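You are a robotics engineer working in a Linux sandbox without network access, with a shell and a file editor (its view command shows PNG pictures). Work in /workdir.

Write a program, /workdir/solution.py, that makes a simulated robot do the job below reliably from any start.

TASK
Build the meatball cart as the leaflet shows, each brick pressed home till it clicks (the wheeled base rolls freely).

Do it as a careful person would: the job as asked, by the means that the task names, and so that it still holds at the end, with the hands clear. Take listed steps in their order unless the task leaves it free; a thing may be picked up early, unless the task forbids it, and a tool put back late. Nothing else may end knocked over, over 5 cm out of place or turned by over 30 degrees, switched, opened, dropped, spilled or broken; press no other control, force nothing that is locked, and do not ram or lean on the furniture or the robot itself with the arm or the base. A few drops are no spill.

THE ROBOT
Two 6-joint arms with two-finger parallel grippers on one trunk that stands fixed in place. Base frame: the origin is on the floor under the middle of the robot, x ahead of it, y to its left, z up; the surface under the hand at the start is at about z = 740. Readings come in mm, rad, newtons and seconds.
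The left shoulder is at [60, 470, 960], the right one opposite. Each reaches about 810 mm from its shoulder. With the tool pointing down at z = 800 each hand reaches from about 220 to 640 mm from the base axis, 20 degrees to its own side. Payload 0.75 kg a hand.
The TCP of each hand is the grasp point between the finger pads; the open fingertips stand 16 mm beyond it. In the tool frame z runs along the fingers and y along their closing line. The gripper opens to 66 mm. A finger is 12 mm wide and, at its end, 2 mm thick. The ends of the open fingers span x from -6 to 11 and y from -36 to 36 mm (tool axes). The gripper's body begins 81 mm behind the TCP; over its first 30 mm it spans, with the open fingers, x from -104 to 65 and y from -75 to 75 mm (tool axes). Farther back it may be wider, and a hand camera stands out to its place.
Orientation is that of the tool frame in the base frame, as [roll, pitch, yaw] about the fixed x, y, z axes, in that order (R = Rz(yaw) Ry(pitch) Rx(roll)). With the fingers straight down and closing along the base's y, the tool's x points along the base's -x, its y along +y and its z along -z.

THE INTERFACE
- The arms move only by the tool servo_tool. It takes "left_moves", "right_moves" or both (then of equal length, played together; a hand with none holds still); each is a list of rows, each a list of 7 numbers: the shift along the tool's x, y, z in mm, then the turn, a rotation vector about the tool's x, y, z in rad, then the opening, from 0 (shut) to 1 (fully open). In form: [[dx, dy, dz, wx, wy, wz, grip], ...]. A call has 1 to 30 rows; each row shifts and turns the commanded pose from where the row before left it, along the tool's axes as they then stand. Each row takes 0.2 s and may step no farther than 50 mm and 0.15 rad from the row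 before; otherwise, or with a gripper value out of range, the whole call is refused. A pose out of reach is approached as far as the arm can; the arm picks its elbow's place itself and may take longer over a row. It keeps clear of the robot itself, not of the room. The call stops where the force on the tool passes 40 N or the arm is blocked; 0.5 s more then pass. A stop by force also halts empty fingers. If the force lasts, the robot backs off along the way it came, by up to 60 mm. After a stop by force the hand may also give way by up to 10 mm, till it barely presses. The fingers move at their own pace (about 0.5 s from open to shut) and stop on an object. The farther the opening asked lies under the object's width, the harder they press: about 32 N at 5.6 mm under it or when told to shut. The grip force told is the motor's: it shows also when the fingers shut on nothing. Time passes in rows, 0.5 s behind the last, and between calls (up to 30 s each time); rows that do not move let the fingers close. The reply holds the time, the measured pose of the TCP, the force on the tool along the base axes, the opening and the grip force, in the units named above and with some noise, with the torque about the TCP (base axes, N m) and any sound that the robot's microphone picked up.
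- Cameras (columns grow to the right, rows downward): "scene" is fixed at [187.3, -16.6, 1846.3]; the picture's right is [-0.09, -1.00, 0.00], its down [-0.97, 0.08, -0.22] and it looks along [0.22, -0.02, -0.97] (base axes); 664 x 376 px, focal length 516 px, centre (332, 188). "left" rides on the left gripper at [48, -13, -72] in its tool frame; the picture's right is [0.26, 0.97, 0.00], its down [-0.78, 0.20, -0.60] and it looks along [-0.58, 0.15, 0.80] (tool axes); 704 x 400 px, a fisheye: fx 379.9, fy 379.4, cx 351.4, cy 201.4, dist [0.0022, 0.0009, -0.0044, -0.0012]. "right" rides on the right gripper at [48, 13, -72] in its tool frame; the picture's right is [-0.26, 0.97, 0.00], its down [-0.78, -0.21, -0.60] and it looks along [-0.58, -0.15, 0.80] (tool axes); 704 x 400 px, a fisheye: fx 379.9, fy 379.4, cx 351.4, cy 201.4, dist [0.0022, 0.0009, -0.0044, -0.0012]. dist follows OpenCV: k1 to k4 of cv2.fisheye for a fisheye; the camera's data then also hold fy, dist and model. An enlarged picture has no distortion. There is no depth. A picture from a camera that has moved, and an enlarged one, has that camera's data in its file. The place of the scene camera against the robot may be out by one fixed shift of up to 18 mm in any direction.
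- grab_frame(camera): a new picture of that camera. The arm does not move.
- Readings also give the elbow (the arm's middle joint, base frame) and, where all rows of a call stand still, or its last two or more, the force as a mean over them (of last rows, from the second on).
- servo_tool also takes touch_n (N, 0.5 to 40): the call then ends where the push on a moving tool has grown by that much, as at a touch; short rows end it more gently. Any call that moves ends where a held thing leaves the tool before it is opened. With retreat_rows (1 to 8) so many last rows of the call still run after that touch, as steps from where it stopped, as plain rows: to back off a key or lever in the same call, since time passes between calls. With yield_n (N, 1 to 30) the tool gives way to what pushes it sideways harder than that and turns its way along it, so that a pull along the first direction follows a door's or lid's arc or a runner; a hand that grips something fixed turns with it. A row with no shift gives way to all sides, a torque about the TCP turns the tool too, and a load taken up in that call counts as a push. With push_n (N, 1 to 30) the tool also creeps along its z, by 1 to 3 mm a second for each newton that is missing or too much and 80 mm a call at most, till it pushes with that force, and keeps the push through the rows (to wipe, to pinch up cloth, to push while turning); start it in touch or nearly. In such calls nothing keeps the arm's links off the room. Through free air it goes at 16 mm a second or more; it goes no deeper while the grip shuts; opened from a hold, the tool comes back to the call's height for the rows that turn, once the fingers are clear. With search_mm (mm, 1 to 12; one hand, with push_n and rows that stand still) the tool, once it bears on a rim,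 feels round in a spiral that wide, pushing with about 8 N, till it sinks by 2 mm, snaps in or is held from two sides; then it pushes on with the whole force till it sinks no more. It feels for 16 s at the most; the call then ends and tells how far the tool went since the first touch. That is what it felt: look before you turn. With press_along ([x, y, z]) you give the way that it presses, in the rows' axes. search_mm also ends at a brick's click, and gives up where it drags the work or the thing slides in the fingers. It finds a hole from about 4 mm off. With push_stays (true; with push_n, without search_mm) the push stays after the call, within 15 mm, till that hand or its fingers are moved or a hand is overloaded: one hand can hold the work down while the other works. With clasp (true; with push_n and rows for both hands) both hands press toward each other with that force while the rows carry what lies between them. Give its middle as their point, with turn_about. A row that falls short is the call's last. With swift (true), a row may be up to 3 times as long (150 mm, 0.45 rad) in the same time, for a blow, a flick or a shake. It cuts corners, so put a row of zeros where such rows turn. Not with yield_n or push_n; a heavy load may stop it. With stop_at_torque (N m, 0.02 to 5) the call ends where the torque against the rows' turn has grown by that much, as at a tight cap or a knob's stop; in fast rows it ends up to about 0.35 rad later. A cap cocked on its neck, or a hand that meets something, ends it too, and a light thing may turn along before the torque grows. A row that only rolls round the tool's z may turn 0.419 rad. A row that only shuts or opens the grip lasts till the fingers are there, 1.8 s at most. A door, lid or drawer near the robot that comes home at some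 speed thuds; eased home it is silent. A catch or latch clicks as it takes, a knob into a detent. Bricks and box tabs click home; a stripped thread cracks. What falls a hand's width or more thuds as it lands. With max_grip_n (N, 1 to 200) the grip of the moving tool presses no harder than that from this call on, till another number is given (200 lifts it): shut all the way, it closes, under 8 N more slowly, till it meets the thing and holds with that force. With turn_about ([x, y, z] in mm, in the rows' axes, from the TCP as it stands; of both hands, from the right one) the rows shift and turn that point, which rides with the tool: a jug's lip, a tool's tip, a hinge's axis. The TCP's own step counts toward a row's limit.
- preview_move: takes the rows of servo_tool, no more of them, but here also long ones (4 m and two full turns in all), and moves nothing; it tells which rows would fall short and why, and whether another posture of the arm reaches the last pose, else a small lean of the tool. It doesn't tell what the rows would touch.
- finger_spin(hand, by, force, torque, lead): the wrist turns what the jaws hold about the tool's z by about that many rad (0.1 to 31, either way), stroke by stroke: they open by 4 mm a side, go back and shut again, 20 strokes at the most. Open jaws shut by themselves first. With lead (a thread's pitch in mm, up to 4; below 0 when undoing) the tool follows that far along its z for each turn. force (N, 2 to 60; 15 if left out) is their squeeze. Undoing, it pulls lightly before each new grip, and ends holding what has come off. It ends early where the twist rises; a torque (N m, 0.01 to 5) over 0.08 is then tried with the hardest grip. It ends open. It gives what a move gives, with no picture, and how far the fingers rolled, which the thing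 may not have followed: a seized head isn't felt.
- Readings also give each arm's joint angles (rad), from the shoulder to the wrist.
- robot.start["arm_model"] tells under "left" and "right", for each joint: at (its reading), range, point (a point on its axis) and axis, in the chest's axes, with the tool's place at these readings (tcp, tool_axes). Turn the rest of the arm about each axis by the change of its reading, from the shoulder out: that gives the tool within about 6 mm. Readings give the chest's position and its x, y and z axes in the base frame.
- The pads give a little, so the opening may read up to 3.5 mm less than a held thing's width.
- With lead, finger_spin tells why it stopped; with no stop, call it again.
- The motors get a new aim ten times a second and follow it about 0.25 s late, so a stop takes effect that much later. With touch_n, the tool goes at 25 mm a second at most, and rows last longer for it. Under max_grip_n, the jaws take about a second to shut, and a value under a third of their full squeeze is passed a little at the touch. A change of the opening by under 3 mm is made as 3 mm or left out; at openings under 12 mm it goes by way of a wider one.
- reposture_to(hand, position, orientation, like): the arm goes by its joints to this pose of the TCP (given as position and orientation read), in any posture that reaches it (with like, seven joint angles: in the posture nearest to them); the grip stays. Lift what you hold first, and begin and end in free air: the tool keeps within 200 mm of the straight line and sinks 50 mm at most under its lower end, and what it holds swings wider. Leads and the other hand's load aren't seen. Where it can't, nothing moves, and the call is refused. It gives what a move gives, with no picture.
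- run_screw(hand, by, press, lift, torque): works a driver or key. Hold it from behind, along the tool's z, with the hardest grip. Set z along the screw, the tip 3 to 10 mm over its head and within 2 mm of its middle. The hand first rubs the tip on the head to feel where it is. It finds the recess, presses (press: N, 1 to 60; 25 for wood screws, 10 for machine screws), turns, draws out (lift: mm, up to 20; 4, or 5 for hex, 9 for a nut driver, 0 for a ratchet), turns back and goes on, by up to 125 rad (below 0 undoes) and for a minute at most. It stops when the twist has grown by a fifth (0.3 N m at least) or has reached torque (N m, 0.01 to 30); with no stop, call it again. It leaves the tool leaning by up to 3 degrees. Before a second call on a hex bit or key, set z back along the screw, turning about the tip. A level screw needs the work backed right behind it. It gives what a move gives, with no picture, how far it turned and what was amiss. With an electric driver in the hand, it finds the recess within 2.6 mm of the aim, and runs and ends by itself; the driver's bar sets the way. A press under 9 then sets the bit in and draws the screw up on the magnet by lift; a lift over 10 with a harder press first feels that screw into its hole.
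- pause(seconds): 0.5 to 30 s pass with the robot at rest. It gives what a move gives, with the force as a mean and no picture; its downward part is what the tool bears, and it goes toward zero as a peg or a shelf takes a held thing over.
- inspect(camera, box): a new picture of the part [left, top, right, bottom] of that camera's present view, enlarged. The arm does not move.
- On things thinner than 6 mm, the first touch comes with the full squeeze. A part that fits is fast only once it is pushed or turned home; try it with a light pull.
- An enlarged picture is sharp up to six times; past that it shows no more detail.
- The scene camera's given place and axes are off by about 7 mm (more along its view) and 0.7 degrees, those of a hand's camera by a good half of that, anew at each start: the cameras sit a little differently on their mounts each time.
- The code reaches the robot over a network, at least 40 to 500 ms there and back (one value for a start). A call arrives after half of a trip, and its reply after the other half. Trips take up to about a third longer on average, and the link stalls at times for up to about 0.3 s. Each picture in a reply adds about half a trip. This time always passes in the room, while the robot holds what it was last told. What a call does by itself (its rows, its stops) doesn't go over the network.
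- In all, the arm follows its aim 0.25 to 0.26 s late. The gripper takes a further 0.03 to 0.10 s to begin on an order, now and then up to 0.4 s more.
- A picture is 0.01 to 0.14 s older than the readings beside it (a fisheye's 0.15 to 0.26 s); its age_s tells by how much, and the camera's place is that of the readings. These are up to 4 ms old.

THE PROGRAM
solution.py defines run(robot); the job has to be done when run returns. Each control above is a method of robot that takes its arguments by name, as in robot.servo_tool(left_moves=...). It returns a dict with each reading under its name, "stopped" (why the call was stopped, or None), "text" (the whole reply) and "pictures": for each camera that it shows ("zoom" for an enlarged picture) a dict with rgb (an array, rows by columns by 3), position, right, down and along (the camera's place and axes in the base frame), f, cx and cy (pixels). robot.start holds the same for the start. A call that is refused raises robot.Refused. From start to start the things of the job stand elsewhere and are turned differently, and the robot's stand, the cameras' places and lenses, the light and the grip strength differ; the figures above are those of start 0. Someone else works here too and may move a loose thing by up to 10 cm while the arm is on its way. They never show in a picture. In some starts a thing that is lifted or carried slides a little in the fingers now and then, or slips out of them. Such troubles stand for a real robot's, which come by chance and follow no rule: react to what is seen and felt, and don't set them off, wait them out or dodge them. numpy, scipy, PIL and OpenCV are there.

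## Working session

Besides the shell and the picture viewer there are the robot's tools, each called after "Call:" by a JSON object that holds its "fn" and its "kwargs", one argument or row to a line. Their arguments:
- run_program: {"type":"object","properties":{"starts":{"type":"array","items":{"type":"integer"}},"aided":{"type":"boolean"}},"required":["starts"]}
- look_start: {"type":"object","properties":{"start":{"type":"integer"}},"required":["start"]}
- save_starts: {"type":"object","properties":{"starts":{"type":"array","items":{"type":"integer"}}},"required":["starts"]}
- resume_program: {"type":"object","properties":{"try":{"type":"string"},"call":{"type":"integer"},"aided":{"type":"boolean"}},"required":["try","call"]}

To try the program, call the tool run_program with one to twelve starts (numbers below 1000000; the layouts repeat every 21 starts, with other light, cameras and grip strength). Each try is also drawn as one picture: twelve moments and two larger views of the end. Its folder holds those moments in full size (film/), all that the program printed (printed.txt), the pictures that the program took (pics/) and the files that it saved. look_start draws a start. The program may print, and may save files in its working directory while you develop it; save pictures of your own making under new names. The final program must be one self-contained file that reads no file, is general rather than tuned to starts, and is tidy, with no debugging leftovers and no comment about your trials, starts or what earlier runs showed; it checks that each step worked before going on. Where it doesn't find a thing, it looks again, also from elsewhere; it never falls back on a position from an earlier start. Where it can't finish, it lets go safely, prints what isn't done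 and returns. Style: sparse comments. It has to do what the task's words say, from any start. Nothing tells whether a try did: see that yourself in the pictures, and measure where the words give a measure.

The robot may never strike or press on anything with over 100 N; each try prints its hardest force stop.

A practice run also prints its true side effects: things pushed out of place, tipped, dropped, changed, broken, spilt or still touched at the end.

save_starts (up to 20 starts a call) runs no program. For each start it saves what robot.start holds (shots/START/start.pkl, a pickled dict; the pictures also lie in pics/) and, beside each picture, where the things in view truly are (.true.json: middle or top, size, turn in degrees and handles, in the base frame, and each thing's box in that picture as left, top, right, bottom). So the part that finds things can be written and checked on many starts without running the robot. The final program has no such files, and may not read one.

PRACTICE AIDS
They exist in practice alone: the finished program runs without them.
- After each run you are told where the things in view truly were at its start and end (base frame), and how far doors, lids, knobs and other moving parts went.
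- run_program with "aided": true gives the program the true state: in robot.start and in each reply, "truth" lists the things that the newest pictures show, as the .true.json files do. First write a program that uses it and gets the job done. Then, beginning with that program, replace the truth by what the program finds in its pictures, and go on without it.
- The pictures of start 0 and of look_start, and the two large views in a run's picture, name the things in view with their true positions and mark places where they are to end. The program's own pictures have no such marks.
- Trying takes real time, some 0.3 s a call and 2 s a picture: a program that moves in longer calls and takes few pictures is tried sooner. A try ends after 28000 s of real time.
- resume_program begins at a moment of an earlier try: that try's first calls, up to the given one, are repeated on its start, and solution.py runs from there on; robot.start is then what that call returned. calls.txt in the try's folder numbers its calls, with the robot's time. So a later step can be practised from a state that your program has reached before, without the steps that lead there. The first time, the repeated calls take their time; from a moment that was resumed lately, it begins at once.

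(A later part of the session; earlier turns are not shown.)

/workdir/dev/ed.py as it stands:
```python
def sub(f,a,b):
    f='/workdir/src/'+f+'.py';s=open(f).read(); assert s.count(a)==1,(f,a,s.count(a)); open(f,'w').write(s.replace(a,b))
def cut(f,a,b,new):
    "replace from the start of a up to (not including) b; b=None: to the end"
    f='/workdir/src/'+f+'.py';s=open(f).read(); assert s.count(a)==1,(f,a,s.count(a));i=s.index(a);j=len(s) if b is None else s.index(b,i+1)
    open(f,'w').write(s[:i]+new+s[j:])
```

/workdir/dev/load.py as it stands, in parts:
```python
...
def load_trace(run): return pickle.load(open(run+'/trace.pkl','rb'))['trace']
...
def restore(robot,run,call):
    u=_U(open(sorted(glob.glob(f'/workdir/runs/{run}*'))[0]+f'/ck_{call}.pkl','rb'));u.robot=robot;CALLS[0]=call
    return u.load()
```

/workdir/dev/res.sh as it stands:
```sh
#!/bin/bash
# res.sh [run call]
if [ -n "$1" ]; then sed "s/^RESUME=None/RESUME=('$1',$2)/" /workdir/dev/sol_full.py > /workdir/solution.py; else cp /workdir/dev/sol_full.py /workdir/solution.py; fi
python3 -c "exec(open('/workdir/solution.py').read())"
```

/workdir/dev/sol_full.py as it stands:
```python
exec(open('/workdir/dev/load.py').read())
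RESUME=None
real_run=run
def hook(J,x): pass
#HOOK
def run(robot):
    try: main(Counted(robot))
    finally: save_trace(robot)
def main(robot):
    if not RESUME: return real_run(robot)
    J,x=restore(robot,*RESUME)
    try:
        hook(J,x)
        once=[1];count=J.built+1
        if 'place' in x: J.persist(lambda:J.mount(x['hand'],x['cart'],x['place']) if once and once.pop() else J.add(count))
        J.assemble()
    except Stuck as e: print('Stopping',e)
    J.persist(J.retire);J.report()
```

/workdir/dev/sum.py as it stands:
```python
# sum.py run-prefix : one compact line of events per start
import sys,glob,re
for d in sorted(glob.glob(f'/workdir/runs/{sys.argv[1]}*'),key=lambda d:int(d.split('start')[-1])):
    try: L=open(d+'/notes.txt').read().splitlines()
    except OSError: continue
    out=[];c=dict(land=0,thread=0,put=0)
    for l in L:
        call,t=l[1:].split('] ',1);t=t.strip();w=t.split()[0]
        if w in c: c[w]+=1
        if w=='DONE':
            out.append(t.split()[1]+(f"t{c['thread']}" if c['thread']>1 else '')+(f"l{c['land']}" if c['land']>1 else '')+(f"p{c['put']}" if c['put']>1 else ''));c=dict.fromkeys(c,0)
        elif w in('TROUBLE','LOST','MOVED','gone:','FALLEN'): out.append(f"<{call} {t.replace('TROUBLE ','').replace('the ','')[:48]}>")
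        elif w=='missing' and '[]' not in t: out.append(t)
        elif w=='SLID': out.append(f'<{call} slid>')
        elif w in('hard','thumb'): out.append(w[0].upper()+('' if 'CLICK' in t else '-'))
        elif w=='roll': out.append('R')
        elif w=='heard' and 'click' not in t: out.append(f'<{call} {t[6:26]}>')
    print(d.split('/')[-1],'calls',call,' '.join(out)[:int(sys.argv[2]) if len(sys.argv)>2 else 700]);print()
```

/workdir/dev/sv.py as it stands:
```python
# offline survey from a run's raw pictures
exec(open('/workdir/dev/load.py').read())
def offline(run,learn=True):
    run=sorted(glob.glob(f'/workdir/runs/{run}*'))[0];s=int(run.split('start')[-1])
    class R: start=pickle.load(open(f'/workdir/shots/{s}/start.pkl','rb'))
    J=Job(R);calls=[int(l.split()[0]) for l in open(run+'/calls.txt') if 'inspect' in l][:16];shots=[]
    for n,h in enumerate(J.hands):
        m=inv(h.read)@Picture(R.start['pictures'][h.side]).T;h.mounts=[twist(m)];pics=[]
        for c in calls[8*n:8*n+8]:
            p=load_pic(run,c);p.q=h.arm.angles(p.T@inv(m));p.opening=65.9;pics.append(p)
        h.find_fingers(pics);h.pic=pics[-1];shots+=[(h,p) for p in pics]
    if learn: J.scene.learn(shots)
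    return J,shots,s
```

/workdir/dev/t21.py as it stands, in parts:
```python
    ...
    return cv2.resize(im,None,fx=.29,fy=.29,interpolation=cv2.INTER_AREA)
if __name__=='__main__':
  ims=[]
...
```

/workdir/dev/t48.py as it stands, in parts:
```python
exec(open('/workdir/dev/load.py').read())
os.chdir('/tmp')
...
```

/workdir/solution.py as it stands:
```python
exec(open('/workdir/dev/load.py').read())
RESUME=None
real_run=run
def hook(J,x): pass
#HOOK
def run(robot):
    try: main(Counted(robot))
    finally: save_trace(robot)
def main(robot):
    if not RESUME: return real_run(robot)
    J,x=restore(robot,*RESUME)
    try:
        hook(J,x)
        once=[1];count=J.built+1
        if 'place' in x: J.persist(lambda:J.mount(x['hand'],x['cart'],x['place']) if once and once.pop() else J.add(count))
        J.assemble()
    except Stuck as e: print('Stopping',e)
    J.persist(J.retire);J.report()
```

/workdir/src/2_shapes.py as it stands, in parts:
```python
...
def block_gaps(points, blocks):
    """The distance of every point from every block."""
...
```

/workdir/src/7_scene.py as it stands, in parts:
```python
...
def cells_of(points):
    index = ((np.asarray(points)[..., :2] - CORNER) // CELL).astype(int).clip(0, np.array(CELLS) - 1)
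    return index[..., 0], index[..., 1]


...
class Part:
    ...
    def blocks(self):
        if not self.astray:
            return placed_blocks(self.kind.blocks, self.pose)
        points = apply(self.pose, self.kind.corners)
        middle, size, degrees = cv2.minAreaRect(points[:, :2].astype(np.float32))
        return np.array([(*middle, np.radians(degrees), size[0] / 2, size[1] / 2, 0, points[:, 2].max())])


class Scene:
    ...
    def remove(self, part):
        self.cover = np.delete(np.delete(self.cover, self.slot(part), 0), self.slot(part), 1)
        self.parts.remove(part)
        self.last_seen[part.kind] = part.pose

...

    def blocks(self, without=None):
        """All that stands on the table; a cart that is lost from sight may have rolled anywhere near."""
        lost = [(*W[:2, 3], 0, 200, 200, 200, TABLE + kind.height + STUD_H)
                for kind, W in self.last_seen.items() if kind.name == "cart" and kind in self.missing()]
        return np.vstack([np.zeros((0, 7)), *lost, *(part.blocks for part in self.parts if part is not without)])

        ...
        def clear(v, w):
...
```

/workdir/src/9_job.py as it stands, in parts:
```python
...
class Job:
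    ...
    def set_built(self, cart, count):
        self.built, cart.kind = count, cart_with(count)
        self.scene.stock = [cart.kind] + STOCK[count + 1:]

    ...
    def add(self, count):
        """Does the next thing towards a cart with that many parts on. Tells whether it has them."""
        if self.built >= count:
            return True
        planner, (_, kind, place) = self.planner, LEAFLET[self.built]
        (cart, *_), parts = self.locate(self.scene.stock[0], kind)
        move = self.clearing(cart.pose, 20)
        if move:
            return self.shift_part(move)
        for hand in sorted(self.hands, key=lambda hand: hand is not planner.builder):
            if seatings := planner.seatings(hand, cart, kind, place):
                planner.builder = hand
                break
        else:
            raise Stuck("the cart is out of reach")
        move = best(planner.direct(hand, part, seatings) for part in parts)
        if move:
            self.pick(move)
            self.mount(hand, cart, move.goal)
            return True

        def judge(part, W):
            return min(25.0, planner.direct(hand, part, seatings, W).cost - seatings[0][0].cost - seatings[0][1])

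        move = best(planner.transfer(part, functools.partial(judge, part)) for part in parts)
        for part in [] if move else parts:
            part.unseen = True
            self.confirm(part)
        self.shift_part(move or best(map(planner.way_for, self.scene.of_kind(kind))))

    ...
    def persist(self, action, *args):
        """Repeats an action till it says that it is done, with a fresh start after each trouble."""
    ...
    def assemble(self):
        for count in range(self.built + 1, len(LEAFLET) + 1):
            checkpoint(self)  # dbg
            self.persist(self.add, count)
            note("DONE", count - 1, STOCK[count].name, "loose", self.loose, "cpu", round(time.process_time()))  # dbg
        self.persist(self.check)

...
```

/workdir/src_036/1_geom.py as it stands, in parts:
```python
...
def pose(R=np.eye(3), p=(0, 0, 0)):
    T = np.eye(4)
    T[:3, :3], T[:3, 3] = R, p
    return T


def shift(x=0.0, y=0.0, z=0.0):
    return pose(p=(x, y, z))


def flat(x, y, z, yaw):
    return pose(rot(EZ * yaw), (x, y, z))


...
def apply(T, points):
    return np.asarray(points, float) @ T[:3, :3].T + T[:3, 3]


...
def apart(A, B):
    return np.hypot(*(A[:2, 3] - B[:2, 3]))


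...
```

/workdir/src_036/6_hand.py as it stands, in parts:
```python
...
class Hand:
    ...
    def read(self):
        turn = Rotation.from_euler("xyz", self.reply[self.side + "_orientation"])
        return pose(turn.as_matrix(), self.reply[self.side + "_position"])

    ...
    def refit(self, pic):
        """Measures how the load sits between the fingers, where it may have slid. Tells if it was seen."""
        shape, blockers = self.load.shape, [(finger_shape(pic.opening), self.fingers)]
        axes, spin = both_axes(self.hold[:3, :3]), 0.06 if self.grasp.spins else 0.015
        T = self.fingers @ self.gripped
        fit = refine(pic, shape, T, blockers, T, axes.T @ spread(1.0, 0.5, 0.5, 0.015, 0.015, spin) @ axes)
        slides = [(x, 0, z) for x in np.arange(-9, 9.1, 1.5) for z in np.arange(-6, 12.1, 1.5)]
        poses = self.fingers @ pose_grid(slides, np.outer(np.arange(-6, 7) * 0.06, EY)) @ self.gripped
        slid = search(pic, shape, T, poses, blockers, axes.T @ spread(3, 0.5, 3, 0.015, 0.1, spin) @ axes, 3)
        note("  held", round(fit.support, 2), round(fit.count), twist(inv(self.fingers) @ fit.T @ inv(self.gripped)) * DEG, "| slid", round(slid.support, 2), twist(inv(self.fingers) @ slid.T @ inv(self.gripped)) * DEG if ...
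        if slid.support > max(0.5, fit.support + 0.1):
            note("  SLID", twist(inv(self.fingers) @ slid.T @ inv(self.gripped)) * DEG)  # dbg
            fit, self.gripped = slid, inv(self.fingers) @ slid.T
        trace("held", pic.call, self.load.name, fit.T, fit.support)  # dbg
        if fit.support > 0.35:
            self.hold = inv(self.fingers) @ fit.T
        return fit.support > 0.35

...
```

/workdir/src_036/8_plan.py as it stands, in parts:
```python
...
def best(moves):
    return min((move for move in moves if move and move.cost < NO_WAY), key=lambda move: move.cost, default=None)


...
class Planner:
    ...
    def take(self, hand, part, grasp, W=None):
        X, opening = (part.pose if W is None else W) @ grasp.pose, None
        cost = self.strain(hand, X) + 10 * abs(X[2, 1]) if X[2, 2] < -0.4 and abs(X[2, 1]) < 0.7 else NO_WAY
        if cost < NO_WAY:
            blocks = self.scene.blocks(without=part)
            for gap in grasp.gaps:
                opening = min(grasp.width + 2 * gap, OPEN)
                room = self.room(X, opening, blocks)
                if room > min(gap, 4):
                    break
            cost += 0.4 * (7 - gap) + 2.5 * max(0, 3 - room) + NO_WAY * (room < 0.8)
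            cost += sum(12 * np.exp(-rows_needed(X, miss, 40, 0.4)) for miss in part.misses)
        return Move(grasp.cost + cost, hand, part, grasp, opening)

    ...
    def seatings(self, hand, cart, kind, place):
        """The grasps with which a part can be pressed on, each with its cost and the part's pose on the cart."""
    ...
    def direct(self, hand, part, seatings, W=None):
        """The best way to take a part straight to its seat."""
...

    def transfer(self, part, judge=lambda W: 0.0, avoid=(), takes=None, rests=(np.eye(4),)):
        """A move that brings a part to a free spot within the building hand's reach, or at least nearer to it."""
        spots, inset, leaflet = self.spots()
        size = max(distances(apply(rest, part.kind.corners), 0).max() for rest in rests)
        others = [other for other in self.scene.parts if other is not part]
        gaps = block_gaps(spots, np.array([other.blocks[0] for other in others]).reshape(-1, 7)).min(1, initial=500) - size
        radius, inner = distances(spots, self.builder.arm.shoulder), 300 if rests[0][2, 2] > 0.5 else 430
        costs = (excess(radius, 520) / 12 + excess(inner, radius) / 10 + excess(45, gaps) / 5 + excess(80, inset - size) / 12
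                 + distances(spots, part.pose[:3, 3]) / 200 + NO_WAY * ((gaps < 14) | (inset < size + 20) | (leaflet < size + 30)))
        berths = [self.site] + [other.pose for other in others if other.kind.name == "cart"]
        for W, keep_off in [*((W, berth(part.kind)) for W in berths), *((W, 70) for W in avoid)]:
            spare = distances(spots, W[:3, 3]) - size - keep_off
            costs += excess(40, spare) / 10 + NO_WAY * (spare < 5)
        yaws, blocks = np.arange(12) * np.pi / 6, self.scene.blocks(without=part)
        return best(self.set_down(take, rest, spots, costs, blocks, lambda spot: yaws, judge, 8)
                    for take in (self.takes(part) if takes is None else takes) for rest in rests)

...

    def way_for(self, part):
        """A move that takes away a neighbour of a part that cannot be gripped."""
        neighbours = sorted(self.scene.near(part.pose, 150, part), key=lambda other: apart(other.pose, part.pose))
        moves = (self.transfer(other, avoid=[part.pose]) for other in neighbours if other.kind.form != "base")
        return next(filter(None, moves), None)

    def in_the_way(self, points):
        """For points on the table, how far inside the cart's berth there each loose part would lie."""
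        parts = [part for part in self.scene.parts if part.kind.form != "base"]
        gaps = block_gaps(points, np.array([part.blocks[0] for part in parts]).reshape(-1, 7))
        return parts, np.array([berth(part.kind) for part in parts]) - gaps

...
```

View /tmp/s.png

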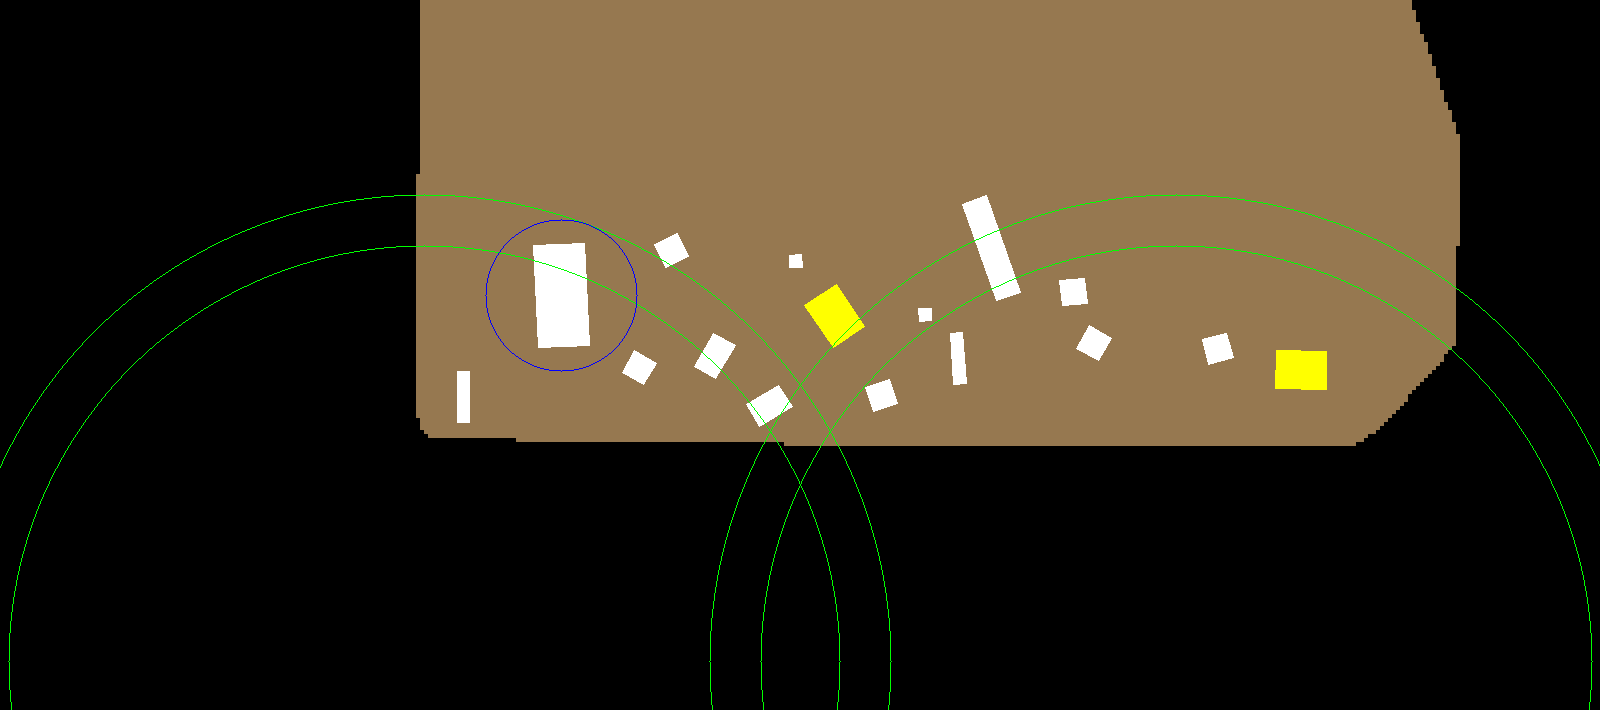

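```bash
cd /workdir && cat > /tmp/e4.py <<'E'
exec(open('/workdir/dev/ed.py').read())
sub('8_plan','''avoid=(), takes=None, rests=(np.eye(4),)):''','''avoid=(), takes=None, rests=(np.eye(4),), ignore=()):''')
sub('8_plan','''        others = [other for other in self.scene.parts if other is not part]
        gaps''','''        others = [other for other in self.scene.parts if other is not part and other not in ignore]
        gaps''')
sub('8_plan','''*((W, 70) for W in avoid)''','''*((W, 85) for W in avoid)''')
sub('8_plan','''np.arange(12) * np.pi / 6, self.scene.blocks(without=part)''','''np.arange(12) * np.pi / 6, self.scene.blocks(part, *ignore)''')
sub('8_plan','''self.scene.blocks(without=part)''','''self.scene.blocks(part)''')
sub('7_scene','''def blocks(self, without=None):''','''def blocks(self, *without):''')
sub('7_scene','''for part in self.parts if part is not without)])''','''for part in self.parts if part not in without)])''')
cut('8_plan','    def way_for(','    def in_the_way','''    def way_for(self, part):
        """A move that takes away a neighbour of a part that cannot be gripped, or else of the spot that it needs."""
        loose = [other for other in self.scene.parts if other is not part and other.kind.form != "base"]
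        wish = self.transfer(part, ignore=loose) if part.kind.form != "base" else None
        W = wish.goal if wish else part.pose
        neighbours = sorted((other for other in loose if apart(other.pose, W) < 150), key=lambda other: apart(other.pose, W))
        return next(filter(None, (self.transfer(other, avoid=[W]) for other in neighbours)), None)

''')
sub('9_job','''            return min(25.0, planner.direct(hand, part, seatings, W).cost - seatings[0][0].cost - seatings[0][1])
''','''            nearer = apart(part.pose, shift(*hand.arm.shoulder)) - apart(W, shift(*hand.arm.shoulder)) > 30
            return min(25.0 if nearer else NO_WAY, planner.direct(hand, part, seatings, W).cost - seatings[0][0].cost - seatings[0][1] + NO_WAY * 0)
''')
E
python3 /tmp/e4.py; python3 - <<'E'
exec(open('/workdir/dev/ed.py').read())
cut('9_job','''        def judge(part, W):''','''        move = best(planner.transfer(part, functools''','''        def judge(part, W):
            cost = planner.direct(hand, part, seatings, W).cost
            nearer = apart(W, shift(*hand.arm.shoulder)) < apart(part.pose, shift(*hand.arm.shoulder)) - 30
            return min(25.0, cost - seatings[0][0].cost - seatings[0][1]) if cost < NO_WAY or nearer else NO_WAY

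''')
E
cat > dev/t49.py <<'E'
# dry run of the planner: moves are taken as done
import sys
exec(open('/workdir/dev/load.py').read())
os.chdir('/tmp')
class R: pass
LOG=[]
def note(*a): pass
def checkpoint(*a): pass
def dry(J):
    S=J.scene
    def pick(m):
        S.remove(m.part);m.hand.kind=m.part.kind;m.hand.frm=m.part.pose[:2,3]
    def put(h,W):
        S.add(h.kind,W);LOG.append(f'{h.kind.name[:7]}({h.side[0]}){h.frm.round().astype(int)}>{W[:2,3].round().astype(int)}')
    def mount(h,cart,place): J.set_built(cart,J.built+1);LOG.append(f'#{J.built}')
    J.pick,J.put_down,J.mount=pick,put,mount
    J.confirm=lambda p:setattr(p,'unseen',False);J.recover=lambda:LOG.append('TROUBLE');J.check=lambda:True
if __name__=='__main__':
    J,x=restore(R(),sys.argv[1],int(sys.argv[2]));dry(J)
    try: J.assemble()
    except Stuck as e: print('stuck',e)
    print(*LOG,round(time.process_time()))
E
python3 dev/t49.py 037_start27 328; cat > /tmp/a.py <<'E'
exec(open('/workdir/dev/load.py').read())
import collections;D=collections.defaultdict(list)
for run in sorted(glob.glob('/workdir/runs/029*')+glob.glob('/workdir/runs/037*')):
    for t in load_trace(run):
        if t[0]=='held' and not(run.endswith('21') and t[2]>324): D[t[3]].append(t[5])
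for k,v in D.items(): print(k[:14].ljust(14),len(v),np.percentile(v,[0,2,10,50]))
E
python3 /tmp/a.py
```

```text
yellow (r)[493 -44]>[470 -20] yellow (r)[ 425 -627]>[510  60] yellow (l)[510  60]>[640 420] #5 red slo(l)[442 107]>[640 430] yellow (r)[470 -20]>[460 100] #6 grey ro(r)[ 459 -367]>[430 110] #7 black 2(r)[ 523 -342]>[440 110] #8 white r(l)[ 393 -102]>[430 110] #9 #10 red 1x1(r)[ 494 -157]>[420 100] #11 brown 1(l)[561   5]>[460 140] #12 #13 window (r)[ 439 -198]>[440 110] #14 red 2x8(r)[ 577 -239]>[470 -70] red 2x8(l)[470 -70]>[500  60] #15 #16 #17 #18 yellow (r)[ 452 -522]>[430 100] #19 48
window frame   142 [0.58 0.62 0.65 0.7 ]
wheeled base   34 [0.63 0.65 0.71 0.81]
blue 2x4 brick 203 [0.56 0.68 0.74 0.81]
white 1x4 bric 106 [0.64 0.66 0.68 0.74]
green round br 86 [0.64 0.69 0.71 0.79]
yellow 3x4 pla 213 [0.63 0.69 0.72 0.78]
grey round bri 68 [0.64 0.67 0.69 0.76]
black 2x2 plat 60 [0.67 0.69 0.72 0.78]
white round br 56 [0.58 0.64 0.66 0.72]
orange 2x2 bri 65 [0.69 0.71 0.76 0.82]
red 1x1 round  84 [0.56 0.61 0.67 0.77]
brown 1x1 roun 83 [0.6  0.63 0.67 0.77]
red 2x8 plate  58 [0.64 0.67 0.74 0.81]
white 2x2 bric 43 [0.68 0.73 0.76 0.81]
red sloped bri 146 [0.53 0.62 0.71 0.78]
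yellow round b 44 [0.69 0.7  0.73 0.77]
```

```bash
cd /workdir && sed -i 's/if fit.support > 0.35:/if fit.support > 0.45:/; s/return fit.support > 0.35/return fit.support > 0.45/' src/6_hand.py && python3 dev/sum.py 037 60 | grep -v -E 'start2[147] ' | cut -c1-900
```

```text
037_start2 calls 812 0l3 <105 gone: blue 2x4 brick [549. 225.] 105> <105 blue 2x4

037_start17 calls 811 <38 gone: blue 2x4 brick [467. 354.] 38> <38 blue 2x4 brick 

037_start18 calls 795 0l3p2 1 2 3 H- T 4l2 H T- 5l4 6 7 8 9 10l3 11 12 13 14 15 <6

037_start19 calls 803 0p2 1l5 2 3 H- T 4l2 <330 slid> H T- 5 6 7 8 9 10 <524 slid>



037_start25 calls 1076 0p3 1l7 <258 slid> <263 slid> <271 white 1x4 brick has turne
```

```bash
cd /workdir && python3 dev/sum.py 037 700 | grep -v -E 'start2[147] ' | grep . | sed -E 's/ brick| plate//g'
```

```text
037_start2 calls 812 0l3 <105 gone: blue 2x4 [549. 225.] 105> <105 blue 2x4 was not where it had been> 1 2l2 3 H T- 4l2 H- T 5l3 6 7 8 9 <470 slid> 10 11t2l2 12 13 H- <622 slid> T- T- T 14 15l2 H 16 17 18
037_start17 calls 811 <38 gone: blue 2x4 [467. 354.] 38> <38 blue 2x4 was not where it had been> <58 gone: blue 2x4 [437. 408.] 58> <58 blue 2x4 was not where it had been> 0 1 2t3 3 H T- 4 H- T 5 6 7 8 9 10 <510 slid> <527 slid> 11 <545 window frame needs another grip> <556 slid> 12 13 14l2 15 <690 slid> <694 slid> H 16 17t2l2 18
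037_start18 calls 795 0l3p2 1 2 3 H- T 4l2 H T- 5l4 6 7 8 9 10l3 11 12 13 14 15 <686 slid> 16 H 17 18
037_start19 calls 803 0p2 1l5 2 3 H- T 4l2 <330 slid> H T- 5 6 7 8 9 10 <524 slid> 11 12 H 13 14 15 <698 slid> H R 16t2l2 <732 slid> <734 slid> H 17 <776 yellow round needs another grip> 18
037_start25 calls 1076 0p3 1l7 <258 slid> <263 slid> <271 white 1x4 has turned in fingers> <288 slid> 2t3l2 R 3l2 H- T 4l2 H T- 5 6l3 7 8 9 10l5 11t3l3 12t2l2 13 R 14 15 <976 slid> R 16t2l2 H 17l2 <1050 slid> 18
```

```bash
cd /workdir && cat > dev/t50.py <<'E'
# dry runs of the planner from surveyed scenes with some parts moved at random
import sys
_n=__name__;__name__='x'
exec(open('/workdir/dev/sv.py').read());exec(open('/workdir/dev/t49.py').read().split("os.chdir('/tmp')")[1])
os.chdir('/tmp')
for run in sys.argv[1:]:
    J,shots,s=offline(run);S=J.scene;rng=np.random.default_rng(s)
    for _ in range(2):
        p=S.parts[rng.integers(len(S.parts))]
        for _ in range(50):
            W=shift(*rng.uniform(-70,70,2))@p.pose@flat(0,0,0,rng.uniform(-1,1));pts=apply(W,p.kind.sole)
            if block_gaps(pts,S.blocks(p)).min()>8 and S.inset[cells_of(pts)].min()>15: p.pose=W;break
    LOG.clear();dry(J)
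    try: J.persist(J.set_up);J.assemble()
    except Stuck as e: print('STUCK',e,*LOG)
    print(run,'moves',sum('>' in l for l in LOG),'troubles',LOG.count('TROUBLE'),'site',J.planner.site[:2,3],round(time.process_time()),flush=True)
E
(nohup nice python3 dev/t50.py 025_start0 029_start1 037_start2 025_start3 025_start4 025_start5 029_start6 028_start7 025_start8 029_start9 028_start10 028_start11 029_start12 029_start13 029_start14 029_start15 029_start16 037_start17 037_start18 037_start19 > /tmp/t50.log 2>&1 &); sleep 100; cat /tmp/t50.log; bash dev/res.sh
```

```text
025_start0 moves 10 troubles 0 site [ 470. -540.] 61
```

Call:
{"fn": "run_program", "kwargs": {
  "starts": [22,23,26,28,29,30,31,32,48]
}}

```text
start 22: the program ran to its end; ended at 1919 s after 1032 calls; force stops 0; side effects: none; picture: runs/038_start22/film.png
truly, at the start (base frame, mm): dark grey wheeled base middle [601.0, 329.0, 758.0], turned -19.0 degrees; blue two-by-four brick middle [315.0, -101.0, 752.0], turned -17.0 degrees; blue two-by-four brick middle [516.0, 132.0, 752.0], turned -12.0 degrees; white one-by-four brick middle [452.0, 263.0, 752.0], turned -81.0 degrees; light green round brick middle [577.0, -321.0, 752.0], turned -140.0 degrees; yellow three-by-four building plate middle [592.0, -124.0, 745.0], turned -170.0 degrees; yellow three-by-four building plate middle [401.0, 383.0, 745.0], turned -33.0 degrees; grey round brick middle [388.0, -103.0, 752.0], turned -41.0 degrees; black two-by-two building plate middle [336.0, 1.0, 745.0], turned 113.0 degrees; orange two-by-two brick middle [399.0, 178.0, 752.0], turned 100.0 degrees; white round brick middle [541.0, 54.0, 752.0], turned -11.0 degrees; red round brick middle [270.0, 380.0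, 752.0], turned 67.0 degrees; brown round brick middle [483.0, 0.0, 752.0], turned -16.0 degrees; white one-by-four window frame middle [462.0, 520.0, 761.0], turned -78.0 degrees; white one-by-four window frame middle [285.0, -233.0, 761.0], turned 57.0 degrees; red two-by-eight building plate middle [388.0, -412.0, 745.0], turned -180.0 degrees
truly, at the end (base frame, mm): dark grey wheeled base middle [484.0, 524.0, 758.0], turned -20.0 degrees; blue two-by-four brick middle [529.0, 508.0, 784.0], turned 70.0 degrees; blue two-by-four brick middle [439.0, 541.0, 784.0], turned -110.0 degrees; white one-by-four brick middle [476.0, 502.0, 784.0], turned -20.0 degrees; yellow three-by-four building plate middle [521.0, 510.0, 796.0], turned -110.0 degrees; yellow three-by-four building plate middle [446.0, 538.0, 797.0], turned 70.0 degrees; grey round brick middle [489.0, 539.0, 803.0], turned -20.0 degrees; black two-by-two building plate middle [489.0, 539.0, 816.0], turned 160.0 degrees; orange two-by-two brick middle [454.0, 535.0, 809.0], turned 160.0 degrees; white round brick middle [508.0, 498.0, 809.0], turned 70.0 degrees; red round brick middle [453.0, 510.0, 809.0], turned -11.0 degrees; white one-by-four window frame middle [431.0, 543.0, 819.0], turned 70.0 degrees; white one-by-four window frame middle [536.0, 505.0, 819.0], turned -110.0 degrees; red two-by-eight building plate middle [484.0, 524.0, 841.0], turned -20.0 degrees; red two-by-three sloped brick middle [521.0, 510.0, 854.0], turned -20.0 degrees; red two-by-three sloped brick middle [446.0, 538.0, 854.0], turned 160.0 degrees
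The cart is built, and every part has clicked.

start 23: the program ran to its end; ended at 1239 s after 741 calls; force stops 1, the hardest at 40 N; side effects: none; picture: runs/038_start23/film.png
truly, at the start (base frame, mm): dark grey wheeled base middle [443.0, -74.0, 758.0], turned -68.0 degrees; blue two-by-four brick middle [296.0, -195.0, 752.0], turned -151.0 degrees; blue two-by-four brick middle [547.0, 230.0, 752.0], turned 74.0 degrees; white one-by-four brick middle [443.0, 196.0, 752.0], turned 169.0 degrees; light green round brick middle [394.0, -291.0, 752.0], turned 14.0 degrees; yellow three-by-four building plate middle [411.0, -640.0, 745.0], turned -149.0 degrees; yellow three-by-four building plate middle [395.0, 127.0, 745.0], turned 72.0 degrees; grey round brick middle [473.0, -390.0, 752.0], turned -104.0 degrees; black two-by-two building plate middle [576.0, -210.0, 745.0], turned 111.0 degrees; orange two-by-two brick middle [565.0, 4.0, 752.0], turned 146.0 degrees; white round brick middle [326.0, -319.0, 752.0], turned 134.0 degrees; red round brick middle [555.0, 148.0, 752.0], turned 0.0 degrees; brown round brick middle [230.0, 12.0, 752.0], turned -25.0 degrees; white one-by-four window frame middle [292.0, 2.0, 761.0], turned 26.0 degrees; white one-by-four window frame middle [451.0, -200.0, 761.0], turned 120.0 degrees; red two-by-eight building plate middle [579.0, -352.0, 745.0], turned 23.0 degrees
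truly, at the end (base frame, mm): dark grey wheeled base middle [510.0, -570.0, 758.0], turned 11.0 degrees; blue two-by-four brick middle [463.0, -579.0, 784.0], turned 101.0 degrees; blue two-by-four brick middle [558.0, -561.0, 784.0], turned 101.0 degrees; white one-by-four brick middle [515.0, -593.0, 784.0], turned 11.0 degrees; light green round brick middle [507.0, -554.0, 784.0], turned 11.0 degrees; yellow three-by-four building plate middle [471.0, -577.0, 797.0], turned 101.0 degrees; yellow three-by-four building plate middle [550.0, -563.0, 796.0], turned 101.0 degrees; grey round brick middle [507.0, -554.0, 803.0], turned -79.0 degrees; black two-by-two building plate middle [507.0, -554.0, 816.0], turned 101.0 degrees; orange two-by-two brick middle [479.0, -576.0, 809.0], turned 101.0 degrees; white round brick middle [545.0, -580.0, 809.0], turned -170.0 degrees; red round brick middle [491.0, -598.0, 809.0], turned -179.0 degrees; brown round brick middle [530.0, -542.0, 809.0], turned -27.0 degrees; white one-by-four window frame middle [455.0, -580.0, 819.0], turned -79.0 degrees; white one-by-four window frame middle [566.0, -560.0, 819.0], turned -79.0 degrees; red two-by-eight building plate middle [511.0, -570.0, 841.0], turned 11.0 degrees
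The cart is built, and every part has clicked.

start 26: the program ran to its end; ended at 1133 s after 669 calls; force stops 5, the hardest at 42 N; side effects: none; picture: runs/038_start26/film.png
truly, at the start (base frame, mm): dark grey wheeled base middle [665.0, 373.0, 758.0], turned -33.0 degrees; blue two-by-four brick middle [498.0, 268.0, 752.0], turned -42.0 degrees; blue two-by-four brick middle [392.0, 462.0, 752.0], turned -87.0 degrees; white one-by-four brick middle [483.0, 4.0, 752.0], turned 85.0 degrees; light green round brick middle [632.0, -326.0, 752.0], turned -159.0 degrees; yellow three-by-four building plate middle [365.0, -371.0, 745.0], turned -81.0 degrees; yellow three-by-four building plate middle [497.0, 479.0, 745.0], turned -131.0 degrees; grey round brick middle [434.0, -27.0, 752.0], turned -111.0 degrees; black two-by-two building plate middle [603.0, 139.0, 745.0], turned -121.0 degrees; orange two-by-two brick middle [587.0, 59.0, 752.0], turned -5.0 degrees; white round brick middle [622.0, -56.0, 752.0], turned 79.0 degrees; red round brick middle [309.0, 470.0, 752.0], turned 132.0 degrees; brown round brick middle [551.0, 133.0, 752.0], turned -42.0 degrees; white one-by-four window frame middle [373.0, 323.0, 761.0], turned 5.0 degrees; white one-by-four window frame middle [405.0, -87.0, 761.0], turned 20.0 degrees; red two-by-eight building plate middle [569.0, -153.0, 745.0], turned 30.0 degrees
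truly, at the end (base frame, mm): dark grey wheeled base middle [456.0, 122.0, 758.0], turned 122.0 degrees; blue two-by-four brick middle [481.0, 81.0, 784.0], turned 32.0 degrees; blue two-by-four brick middle [431.0, 163.0, 784.0], turned -148.0 degrees; white one-by-four brick middle [477.0, 135.0, 784.0], turned -58.0 degrees; light green round brick middle [443.0, 114.0, 784.0], turned -58.0 degrees; yellow three-by-four building plate middle [435.0, 156.0, 797.0], turned -148.0 degrees; yellow three-by-four building plate middle [477.0, 88.0, 796.0], turned -148.0 degrees; grey round brick middle [443.0, 114.0, 803.0], turned -58.0 degrees; black two-by-two building plate middle [442.0, 114.0, 816.0], turned -148.0 degrees; orange two-by-two brick middle [473.0, 95.0, 809.0], turned 32.0 degrees; white round brick middle [453.0, 158.0, 809.0], turned 122.0 degrees; red round brick middle [489.0, 115.0, 809.0], turned 163.0 degrees; brown round brick middle [399.0, 177.0, 752.0], turned -146.0 degrees; white one-by-four window frame middle [373.0, 323.0, 761.0], turned 5.0 degrees; white one-by-four window frame middle [405.0, -87.0, 761.0], turned 20.0 degrees; red two-by-eight building plate middle [569.0, -153.0, 745.0], turned 30.0 degrees
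Stopping: the cart is out of reach.
Not done: the window frame of step 8.
Not done: the window frame of step 8.
Not done: the red 2x8 plate of step 9.
Not done: the white 2x2 brick of step 10.
Not done: the red sloped brick of step 10.
Not done: the red sloped brick of step 10.
Not done: the yellow round brick of step 11.
Not done: 1 of the parts came loose and did not click again.

start 28: the program ran to its end; ended at 1897 s after 949 calls; force stops 0; side effects: none; picture: runs/038_start28/film.png
truly, at the start (base frame, mm): dark grey wheeled base middle [581.0, 94.0, 758.0], turned -95.0 degrees; blue two-by-four brick middle [527.0, -166.0, 752.0], turned -105.0 degrees; blue two-by-four brick middle [527.0, 482.0, 752.0], turned -161.0 degrees; white one-by-four brick middle [425.0, 249.0, 752.0], turned -37.0 degrees; light green round brick middle [479.0, 23.0, 752.0], turned -139.0 degrees; yellow three-by-four building plate middle [428.0, -423.0, 745.0], turned 169.0 degrees; yellow three-by-four building plate middle [305.0, 176.0, 745.0], turned -33.0 degrees; grey round brick middle [425.0, -111.0, 752.0], turned 26.0 degrees; black two-by-two building plate middle [378.0, -243.0, 745.0], turned 141.0 degrees; orange two-by-two brick middle [285.0, -62.0, 752.0], turned 126.0 degrees; white round brick middle [405.0, 109.0, 752.0], turned 63.0 degrees; red round brick middle [366.0, 7.0, 752.0], turned -80.0 degrees; brown round brick middle [432.0, -30.0, 752.0], turned 73.0 degrees; white one-by-four window frame middle [315.0, 441.0, 761.0], turned 112.0 degrees; white one-by-four window frame middle [338.0, -52.0, 761.0], turned -78.0 degrees; red two-by-eight building plate middle [573.0, -476.0, 745.0], turned 82.0 degrees
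truly, at the end (base frame, mm): dark grey wheeled base middle [408.0, 268.0, 758.0], turned 168.0 degrees; blue two-by-four brick middle [361.0, 278.0, 784.0], turned -102.0 degrees; white one-by-four brick middle [403.0, 244.0, 784.0], turned -12.0 degrees; light green round brick middle [412.0, 284.0, 784.0], turned 78.0 degrees; yellow three-by-four building plate middle [447.0, 259.0, 796.0], turned 78.0 degrees; yellow three-by-four building plate middle [369.0, 276.0, 797.0], turned -102.0 degrees; grey round brick middle [412.0, 284.0, 803.0], turned 78.0 degrees; black two-by-two building plate middle [412.0, 284.0, 816.0], turned 168.0 degrees; orange two-by-two brick middle [377.0, 275.0, 809.0], turned 168.0 degrees; white round brick middle [436.0, 246.0, 809.0], turned 78.0 degrees; red round brick middle [380.0, 250.0, 809.0], turned -8.0 degrees; white one-by-four window frame middle [354.0, 280.0, 819.0], turned 78.0 degrees; white one-by-four window frame middle [463.0, 256.0, 819.0], turned -102.0 degrees; red two-by-eight building plate middle [408.0, 268.0, 841.0], turned -12.0 degrees; red two-by-three sloped brick middle [447.0, 259.0, 854.0], turned -12.0 degrees; red two-by-three sloped brick middle [369.0, 276.0, 854.0], turned 168.0 degrees
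The cart is built, and every part has clicked.

start 29: the program ran to its end; ended at 1340 s after 821 calls; force stops 1, the hardest at 41 N; side effects: none; picture: runs/038_start29/film.png
truly, at the start (base frame, mm): dark grey wheeled base middle [626.0, 297.0, 758.0], turned 78.0 degrees; blue two-by-four brick middle [298.0, -9.0, 752.0], turned 27.0 degrees; blue two-by-four brick middle [462.0, 371.0, 752.0], turned -13.0 degrees; white one-by-four brick middle [394.0, 140.0, 752.0], turned -145.0 degrees; light green round brick middle [421.0, -251.0, 752.0], turned -50.0 degrees; yellow three-by-four building plate middle [290.0, -94.0, 745.0], turned -47.0 degrees; yellow three-by-four building plate middle [505.0, 104.0, 745.0], turned 37.0 degrees; grey round brick middle [369.0, -348.0, 752.0], turned -105.0 degrees; black two-by-two building plate middle [409.0, 64.0, 745.0], turned -45.0 degrees; orange two-by-two brick middle [492.0, 33.0, 752.0], turned -176.0 degrees; white round brick middle [606.0, -41.0, 752.0], turned 0.0 degrees; red round brick middle [531.0, 325.0, 752.0], turned 76.0 degrees; brown round brick middle [339.0, 415.0, 752.0], turned -44.0 degrees; white one-by-four window frame middle [474.0, 178.0, 761.0], turned -169.0 degrees; white one-by-four window frame middle [392.0, -23.0, 761.0], turned -54.0 degrees; red two-by-eight building plate middle [487.0, -108.0, 745.0], turned 121.0 degrees
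truly, at the end (base frame, mm): dark grey wheeled base middle [421.0, 315.0, 758.0], turned 1.0 degrees; blue two-by-four brick middle [469.0, 316.0, 784.0], turned 91.0 degrees; blue two-by-four brick middle [373.0, 315.0, 784.0], turned -89.0 degrees; white one-by-four brick middle [421.0, 291.0, 784.0], turned -180.0 degrees; light green round brick middle [421.0, 331.0, 784.0], turned 1.0 degrees; yellow three-by-four building plate middle [461.0, 316.0, 796.0], turned 91.0 degrees; yellow three-by-four building plate middle [381.0, 315.0, 796.0], turned 91.0 degrees; grey round brick middle [421.0, 331.0, 803.0], turned 1.0 degrees; black two-by-two building plate middle [421.0, 332.0, 816.0], turned 1.0 degrees; orange two-by-two brick middle [389.0, 315.0, 809.0], turned -90.0 degrees; white round brick middle [453.0, 300.0, 809.0], turned 1.0 degrees; red round brick middle [397.0, 291.0, 809.0], turned 11.0 degrees; brown round brick middle [445.0, 340.0, 809.0], turned -43.0 degrees; white one-by-four window frame middle [365.0, 315.0, 819.0], turned 90.0 degrees; white one-by-four window frame middle [477.0, 316.0, 819.0], turned -90.0 degrees; red two-by-eight building plate middle [421.0, 315.0, 841.0], turned -179.0 degrees
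The cart is built, and every part has clicked.

start 30: the program ran to its end; ended at 1710 s after 923 calls; force stops 1, the hardest at 43 N; side effects: none; picture: runs/038_start30/film.png
truly, at the start (base frame, mm): dark grey wheeled base middle [562.0, 401.0, 758.0], turned -78.0 degrees; blue two-by-four brick middle [409.0, -99.0, 752.0], turned -7.0 degrees; blue two-by-four brick middle [285.0, 200.0, 752.0], turned -165.0 degrees; white one-by-four brick middle [437.0, 564.0, 752.0], turned 148.0 degrees; light green round brick middle [429.0, -377.0, 752.0], turned 68.0 degrees; yellow three-by-four building plate middle [285.0, -22.0, 745.0], turned 91.0 degrees; yellow three-by-four building plate middle [341.0, 396.0, 745.0], turned -48.0 degrees; grey round brick middle [304.0, -279.0, 752.0], turned 131.0 degrees; black two-by-two building plate middle [350.0, 48.0, 745.0], turned 85.0 degrees; orange two-by-two brick middle [507.0, -15.0, 752.0], turned 158.0 degrees; white round brick middle [297.0, -379.0, 752.0], turned 27.0 degrees; red round brick middle [321.0, 261.0, 752.0], turned 48.0 degrees; brown round brick middle [224.0, -75.0, 752.0], turned -160.0 degrees; white one-by-four window frame middle [330.0, 128.0, 761.0], turned -143.0 degrees; white one-by-four window frame middle [458.0, 102.0, 761.0], turned -46.0 degrees; red two-by-eight building plate middle [462.0, -214.0, 745.0], turned -35.0 degrees
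truly, at the end (base frame, mm): dark grey wheeled base middle [484.0, 503.0, 758.0], turned -18.0 degrees; blue two-by-four brick middle [530.0, 488.0, 784.0], turned -108.0 degrees; blue two-by-four brick middle [439.0, 518.0, 784.0], turned 72.0 degrees; white one-by-four brick middle [477.0, 481.0, 784.0], turned 162.0 degrees; yellow three-by-four building plate middle [522.0, 491.0, 796.0], turned -108.0 degrees; yellow three-by-four building plate middle [446.0, 516.0, 797.0], turned -108.0 degrees; black two-by-two building plate middle [489.0, 519.0, 816.0], turned 162.0 degrees; orange two-by-two brick middle [454.0, 513.0, 809.0], turned 162.0 degrees; white round brick middle [510.0, 478.0, 809.0], turned 72.0 degrees; red round brick middle [454.0, 488.0, 809.0], turned -17.0 degrees; brown round brick middle [514.0, 519.0, 809.0], turned 0.0 degrees; white one-by-four window frame middle [431.0, 521.0, 819.0], turned -108.0 degrees; white one-by-four window frame middle [538.0, 486.0, 819.0], turned 72.0 degrees; red two-by-eight building plate middle [484.0, 503.0, 841.0], turned -18.0 degrees; red two-by-three sloped brick middle [446.0, 516.0, 854.0], turned 162.0 degrees; red two-by-three sloped brick middle [522.0, 491.0, 854.0], turned -18.0 degrees
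The cart is built, and every part has clicked.

start 31: the program ran to its end; ended at 1367 s after 812 calls; force stops 0; side effects: none; picture: runs/038_start31/film.png
truly, at the start (base frame, mm): dark grey wheeled base middle [547.0, 187.0, 758.0], turned 141.0 degrees; blue two-by-four brick middle [586.0, 2.0, 752.0], turned 134.0 degrees; blue two-by-four brick middle [368.0, -14.0, 752.0], turned -164.0 degrees; white one-by-four brick middle [323.0, 67.0, 752.0], turned 70.0 degrees; light green round brick middle [545.0, -198.0, 752.0], turned -42.0 degrees; yellow three-by-four building plate middle [652.0, -310.0, 745.0], turned 150.0 degrees; yellow three-by-four building plate middle [546.0, 317.0, 745.0], turned -157.0 degrees; grey round brick middle [482.0, -369.0, 752.0], turned -78.0 degrees; black two-by-two building plate middle [388.0, -296.0, 745.0], turned 107.0 degrees; orange two-by-two brick middle [412.0, 340.0, 752.0], turned -74.0 degrees; white round brick middle [385.0, -446.0, 752.0], turned 118.0 degrees; red round brick middle [325.0, 307.0, 752.0], turned -88.0 degrees; brown round brick middle [556.0, 390.0, 752.0], turned -146.0 degrees; white one-by-four window frame middle [349.0, 177.0, 761.0], turned -82.0 degrees; white one-by-four window frame middle [544.0, -110.0, 761.0], turned 48.0 degrees; red two-by-eight building plate middle [436.0, -579.0, 745.0], turned 112.0 degrees
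truly, at the end (base frame, mm): dark grey wheeled base middle [460.0, 339.0, 758.0], turned 139.0 degrees; blue two-by-four brick middle [496.0, 308.0, 784.0], turned -131.0 degrees; blue two-by-four brick middle [424.0, 371.0, 784.0], turned -131.0 degrees; white one-by-four brick middle [444.0, 321.0, 784.0], turned 139.0 degrees; light green round brick middle [470.0, 351.0, 784.0], turned 49.0 degrees; yellow three-by-four building plate middle [490.0, 313.0, 796.0], turned 49.0 degrees; yellow three-by-four building plate middle [430.0, 365.0, 797.0], turned 49.0 degrees; black two-by-two building plate middle [471.0, 351.0, 816.0], turned -41.0 degrees; orange two-by-two brick middle [436.0, 360.0, 809.0], turned -131.0 degrees; white round brick middle [474.0, 306.0, 809.0], turned -41.0 degrees; red round brick middle [426.0, 337.0, 809.0], turned 169.0 degrees; brown round brick middle [494.0, 342.0, 809.0], turned 178.0 degrees; white one-by-four window frame middle [418.0, 376.0, 819.0], turned -131.0 degrees; white one-by-four window frame middle [502.0, 303.0, 819.0], turned -131.0 degrees; red two-by-eight building plate middle [460.0, 339.0, 841.0], turned -41.0 degrees; red two-by-three sloped brick middle [490.0, 313.0, 854.0], turned -41.0 degrees
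The cart is built, and every part has clicked.

start 32: the program ran to its end; ended at 713 s after 400 calls; force stops 1, the hardest at 41 N; side effects: gerobak on the floor; gerobak on the floor; gerobak on the floor; gerobak on the floor; gerobak on the floor; gerobak on the floor; picture: runs/038_start32/film.png
truly, at the start (base frame, mm): dark grey wheeled base middle [674.0, 346.0, 758.0], turned -120.0 degrees; blue two-by-four brick middle [544.0, -243.0, 752.0], turned -4.0 degrees; blue two-by-four brick middle [448.0, -5.0, 752.0], turned -23.0 degrees; white one-by-four brick middle [325.0, 124.0, 752.0], turned -104.0 degrees; light green round brick middle [498.0, -168.0, 752.0], turned -111.0 degrees; yellow three-by-four building plate middle [400.0, -294.0, 745.0], turned 13.0 degrees; yellow three-by-four building plate middle [377.0, 309.0, 745.0], turned 100.0 degrees; grey round brick middle [406.0, -178.0, 752.0], turned 39.0 degrees; black two-by-two building plate middle [529.0, -353.0, 745.0], turned 14.0 degrees; orange two-by-two brick middle [551.0, 454.0, 752.0], turned 122.0 degrees; white round brick middle [344.0, 41.0, 752.0], turned -110.0 degrees; red round brick middle [643.0, 140.0, 752.0], turned -22.0 degrees; brown round brick middle [444.0, 59.0, 752.0], turned -178.0 degrees; white one-by-four window frame middle [408.0, 513.0, 761.0], turned 61.0 degrees; white one-by-four window frame middle [446.0, -66.0, 761.0], turned 176.0 degrees; red two-by-eight building plate middle [626.0, -64.0, 745.0], turned -138.0 degrees
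truly, at the end (base frame, mm): dark grey wheeled base middle [298.0, 76.0, 48.0], turned 67.0 degrees; blue two-by-four brick middle [274.0, 37.0, 19.0], turned -22.0 degrees; blue two-by-four brick middle [312.0, 124.0, 27.0], turned 158.0 degrees; white one-by-four brick middle [314.0, 72.0, 17.0], turned 67.0 degrees; light green round brick middle [279.0, 86.0, 27.0], turned 67.0 degrees; yellow three-by-four building plate middle [254.0, 105.0, 5.0], turned -88.0 degrees; yellow three-by-four building plate middle [306.0, 119.0, 14.0], turned 158.0 degrees; grey round brick middle [406.0, -178.0, 752.0], turned 39.0 degrees; black two-by-two building plate middle [529.0, -353.0, 745.0], turned 14.0 degrees; orange two-by-two brick middle [551.0, 454.0, 752.0], turned 122.0 degrees; white round brick middle [344.0, 41.0, 752.0], turned -110.0 degrees; red round brick middle [643.0, 140.0, 752.0], turned -22.0 degrees; brown round brick middle [444.0, 59.0, 752.0], turned -178.0 degrees; white one-by-four window frame middle [543.0, 332.0, 761.0], turned -30.0 degrees; white one-by-four window frame middle [446.0, -66.0, 761.0], turned 176.0 degrees; red two-by-eight building plate middle [626.0, -64.0, 745.0], turned -138.0 degrees
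Stopping: the cart is nowhere to be seen.
Not done: the yellow 3x4 plate of step 4.
Not done: the grey round brick of step 5.
Not done: the black 2x2 plate of step 5.
Not done: the white round brick of step 6.
Not done: the orange 2x2 brick of step 6.
Not done: the red 1x1 round brick of step 7.
Not done: the brown 1x1 round brick of step 7.
Not done: the window frame of step 8.
Not done: the window frame of step 8.
Not done: the red 2x8 plate of step 9.
Not done: the white 2x2 brick of step 10.
Not done: the red sloped brick of step 10.
Not done: the red sloped brick of step 10.
Not done: the yellow round brick of step 11.

start 48: the program ran to its end; ended at 1365 s after 794 calls; force stops 1, the hardest at 43 N; side effects: none; picture: runs/038_start48/film.png
truly, at the start (base frame, mm): dark grey wheeled base middle [682.0, 161.0, 758.0], turned -76.0 degrees; blue two-by-four brick middle [632.0, -543.0, 752.0], turned -91.0 degrees; blue two-by-four brick middle [637.0, 37.0, 752.0], turned -124.0 degrees; white one-by-four brick middle [559.0, 66.0, 752.0], turned -121.0 degrees; light green round brick middle [589.0, -421.0, 752.0], turned 22.0 degrees; yellow three-by-four building plate middle [424.0, -624.0, 745.0], turned -90.0 degrees; yellow three-by-four building plate middle [486.0, -40.0, 745.0], turned 34.0 degrees; grey round brick middle [455.0, -364.0, 752.0], turned -118.0 degrees; black two-by-two building plate middle [519.0, -338.0, 745.0], turned 7.0 degrees; orange two-by-two brick middle [402.0, 280.0, 752.0], turned 83.0 degrees; white round brick middle [387.0, -99.0, 752.0], turned -161.0 degrees; red round brick middle [489.0, -153.0, 752.0], turned 126.0 degrees; brown round brick middle [553.0, 9.0, 752.0],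 turned -158.0 degrees; white one-by-four window frame middle [428.0, 389.0, 761.0], turned 59.0 degrees; white one-by-four window frame middle [434.0, -195.0, 761.0], turned -176.0 degrees; red two-by-eight building plate middle [572.0, -236.0, 745.0], turned 19.0 degrees
truly, at the end (base frame, mm): dark grey wheeled base middle [547.0, 306.0, 758.0], turned 3.0 degrees; blue two-by-four brick middle [595.0, 309.0, 784.0], turned 93.0 degrees; blue two-by-four brick middle [499.0, 304.0, 784.0], turned 93.0 degrees; white one-by-four brick middle [548.0, 282.0, 784.0], turned 3.0 degrees; light green round brick middle [546.0, 322.0, 784.0], turned -177.0 degrees; yellow three-by-four building plate middle [587.0, 309.0, 796.0], turned -87.0 degrees; yellow three-by-four building plate middle [507.0, 304.0, 796.0], turned 93.0 degrees; grey round brick middle [546.0, 322.0, 803.0], turned -177.0 degrees; black two-by-two building plate middle [546.0, 322.0, 816.0], turned -87.0 degrees; orange two-by-two brick middle [515.0, 305.0, 809.0], turned 93.0 degrees; white round brick middle [579.0, 292.0, 809.0], turned -87.0 degrees; red round brick middle [524.0, 281.0, 809.0], turned 102.0 degrees; brown round brick middle [569.0, 332.0, 809.0], turned 1.0 degrees; white one-by-four window frame middle [491.0, 303.0, 819.0], turned -87.0 degrees; white one-by-four window frame middle [434.0, -195.0, 761.0], turned -176.0 degrees; red two-by-eight building plate middle [572.0, -236.0, 745.0], turned 19.0 degrees
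Stopping: the cart is out of reach.
Not done: the window frame of step 8.
Not done: the red 2x8 plate of step 9.
Not done: the white 2x2 brick of step 10.
Not done: the red sloped brick of step 10.
Not done: the red sloped brick of step 10.
Not done: the yellow round brick of step 11.
```

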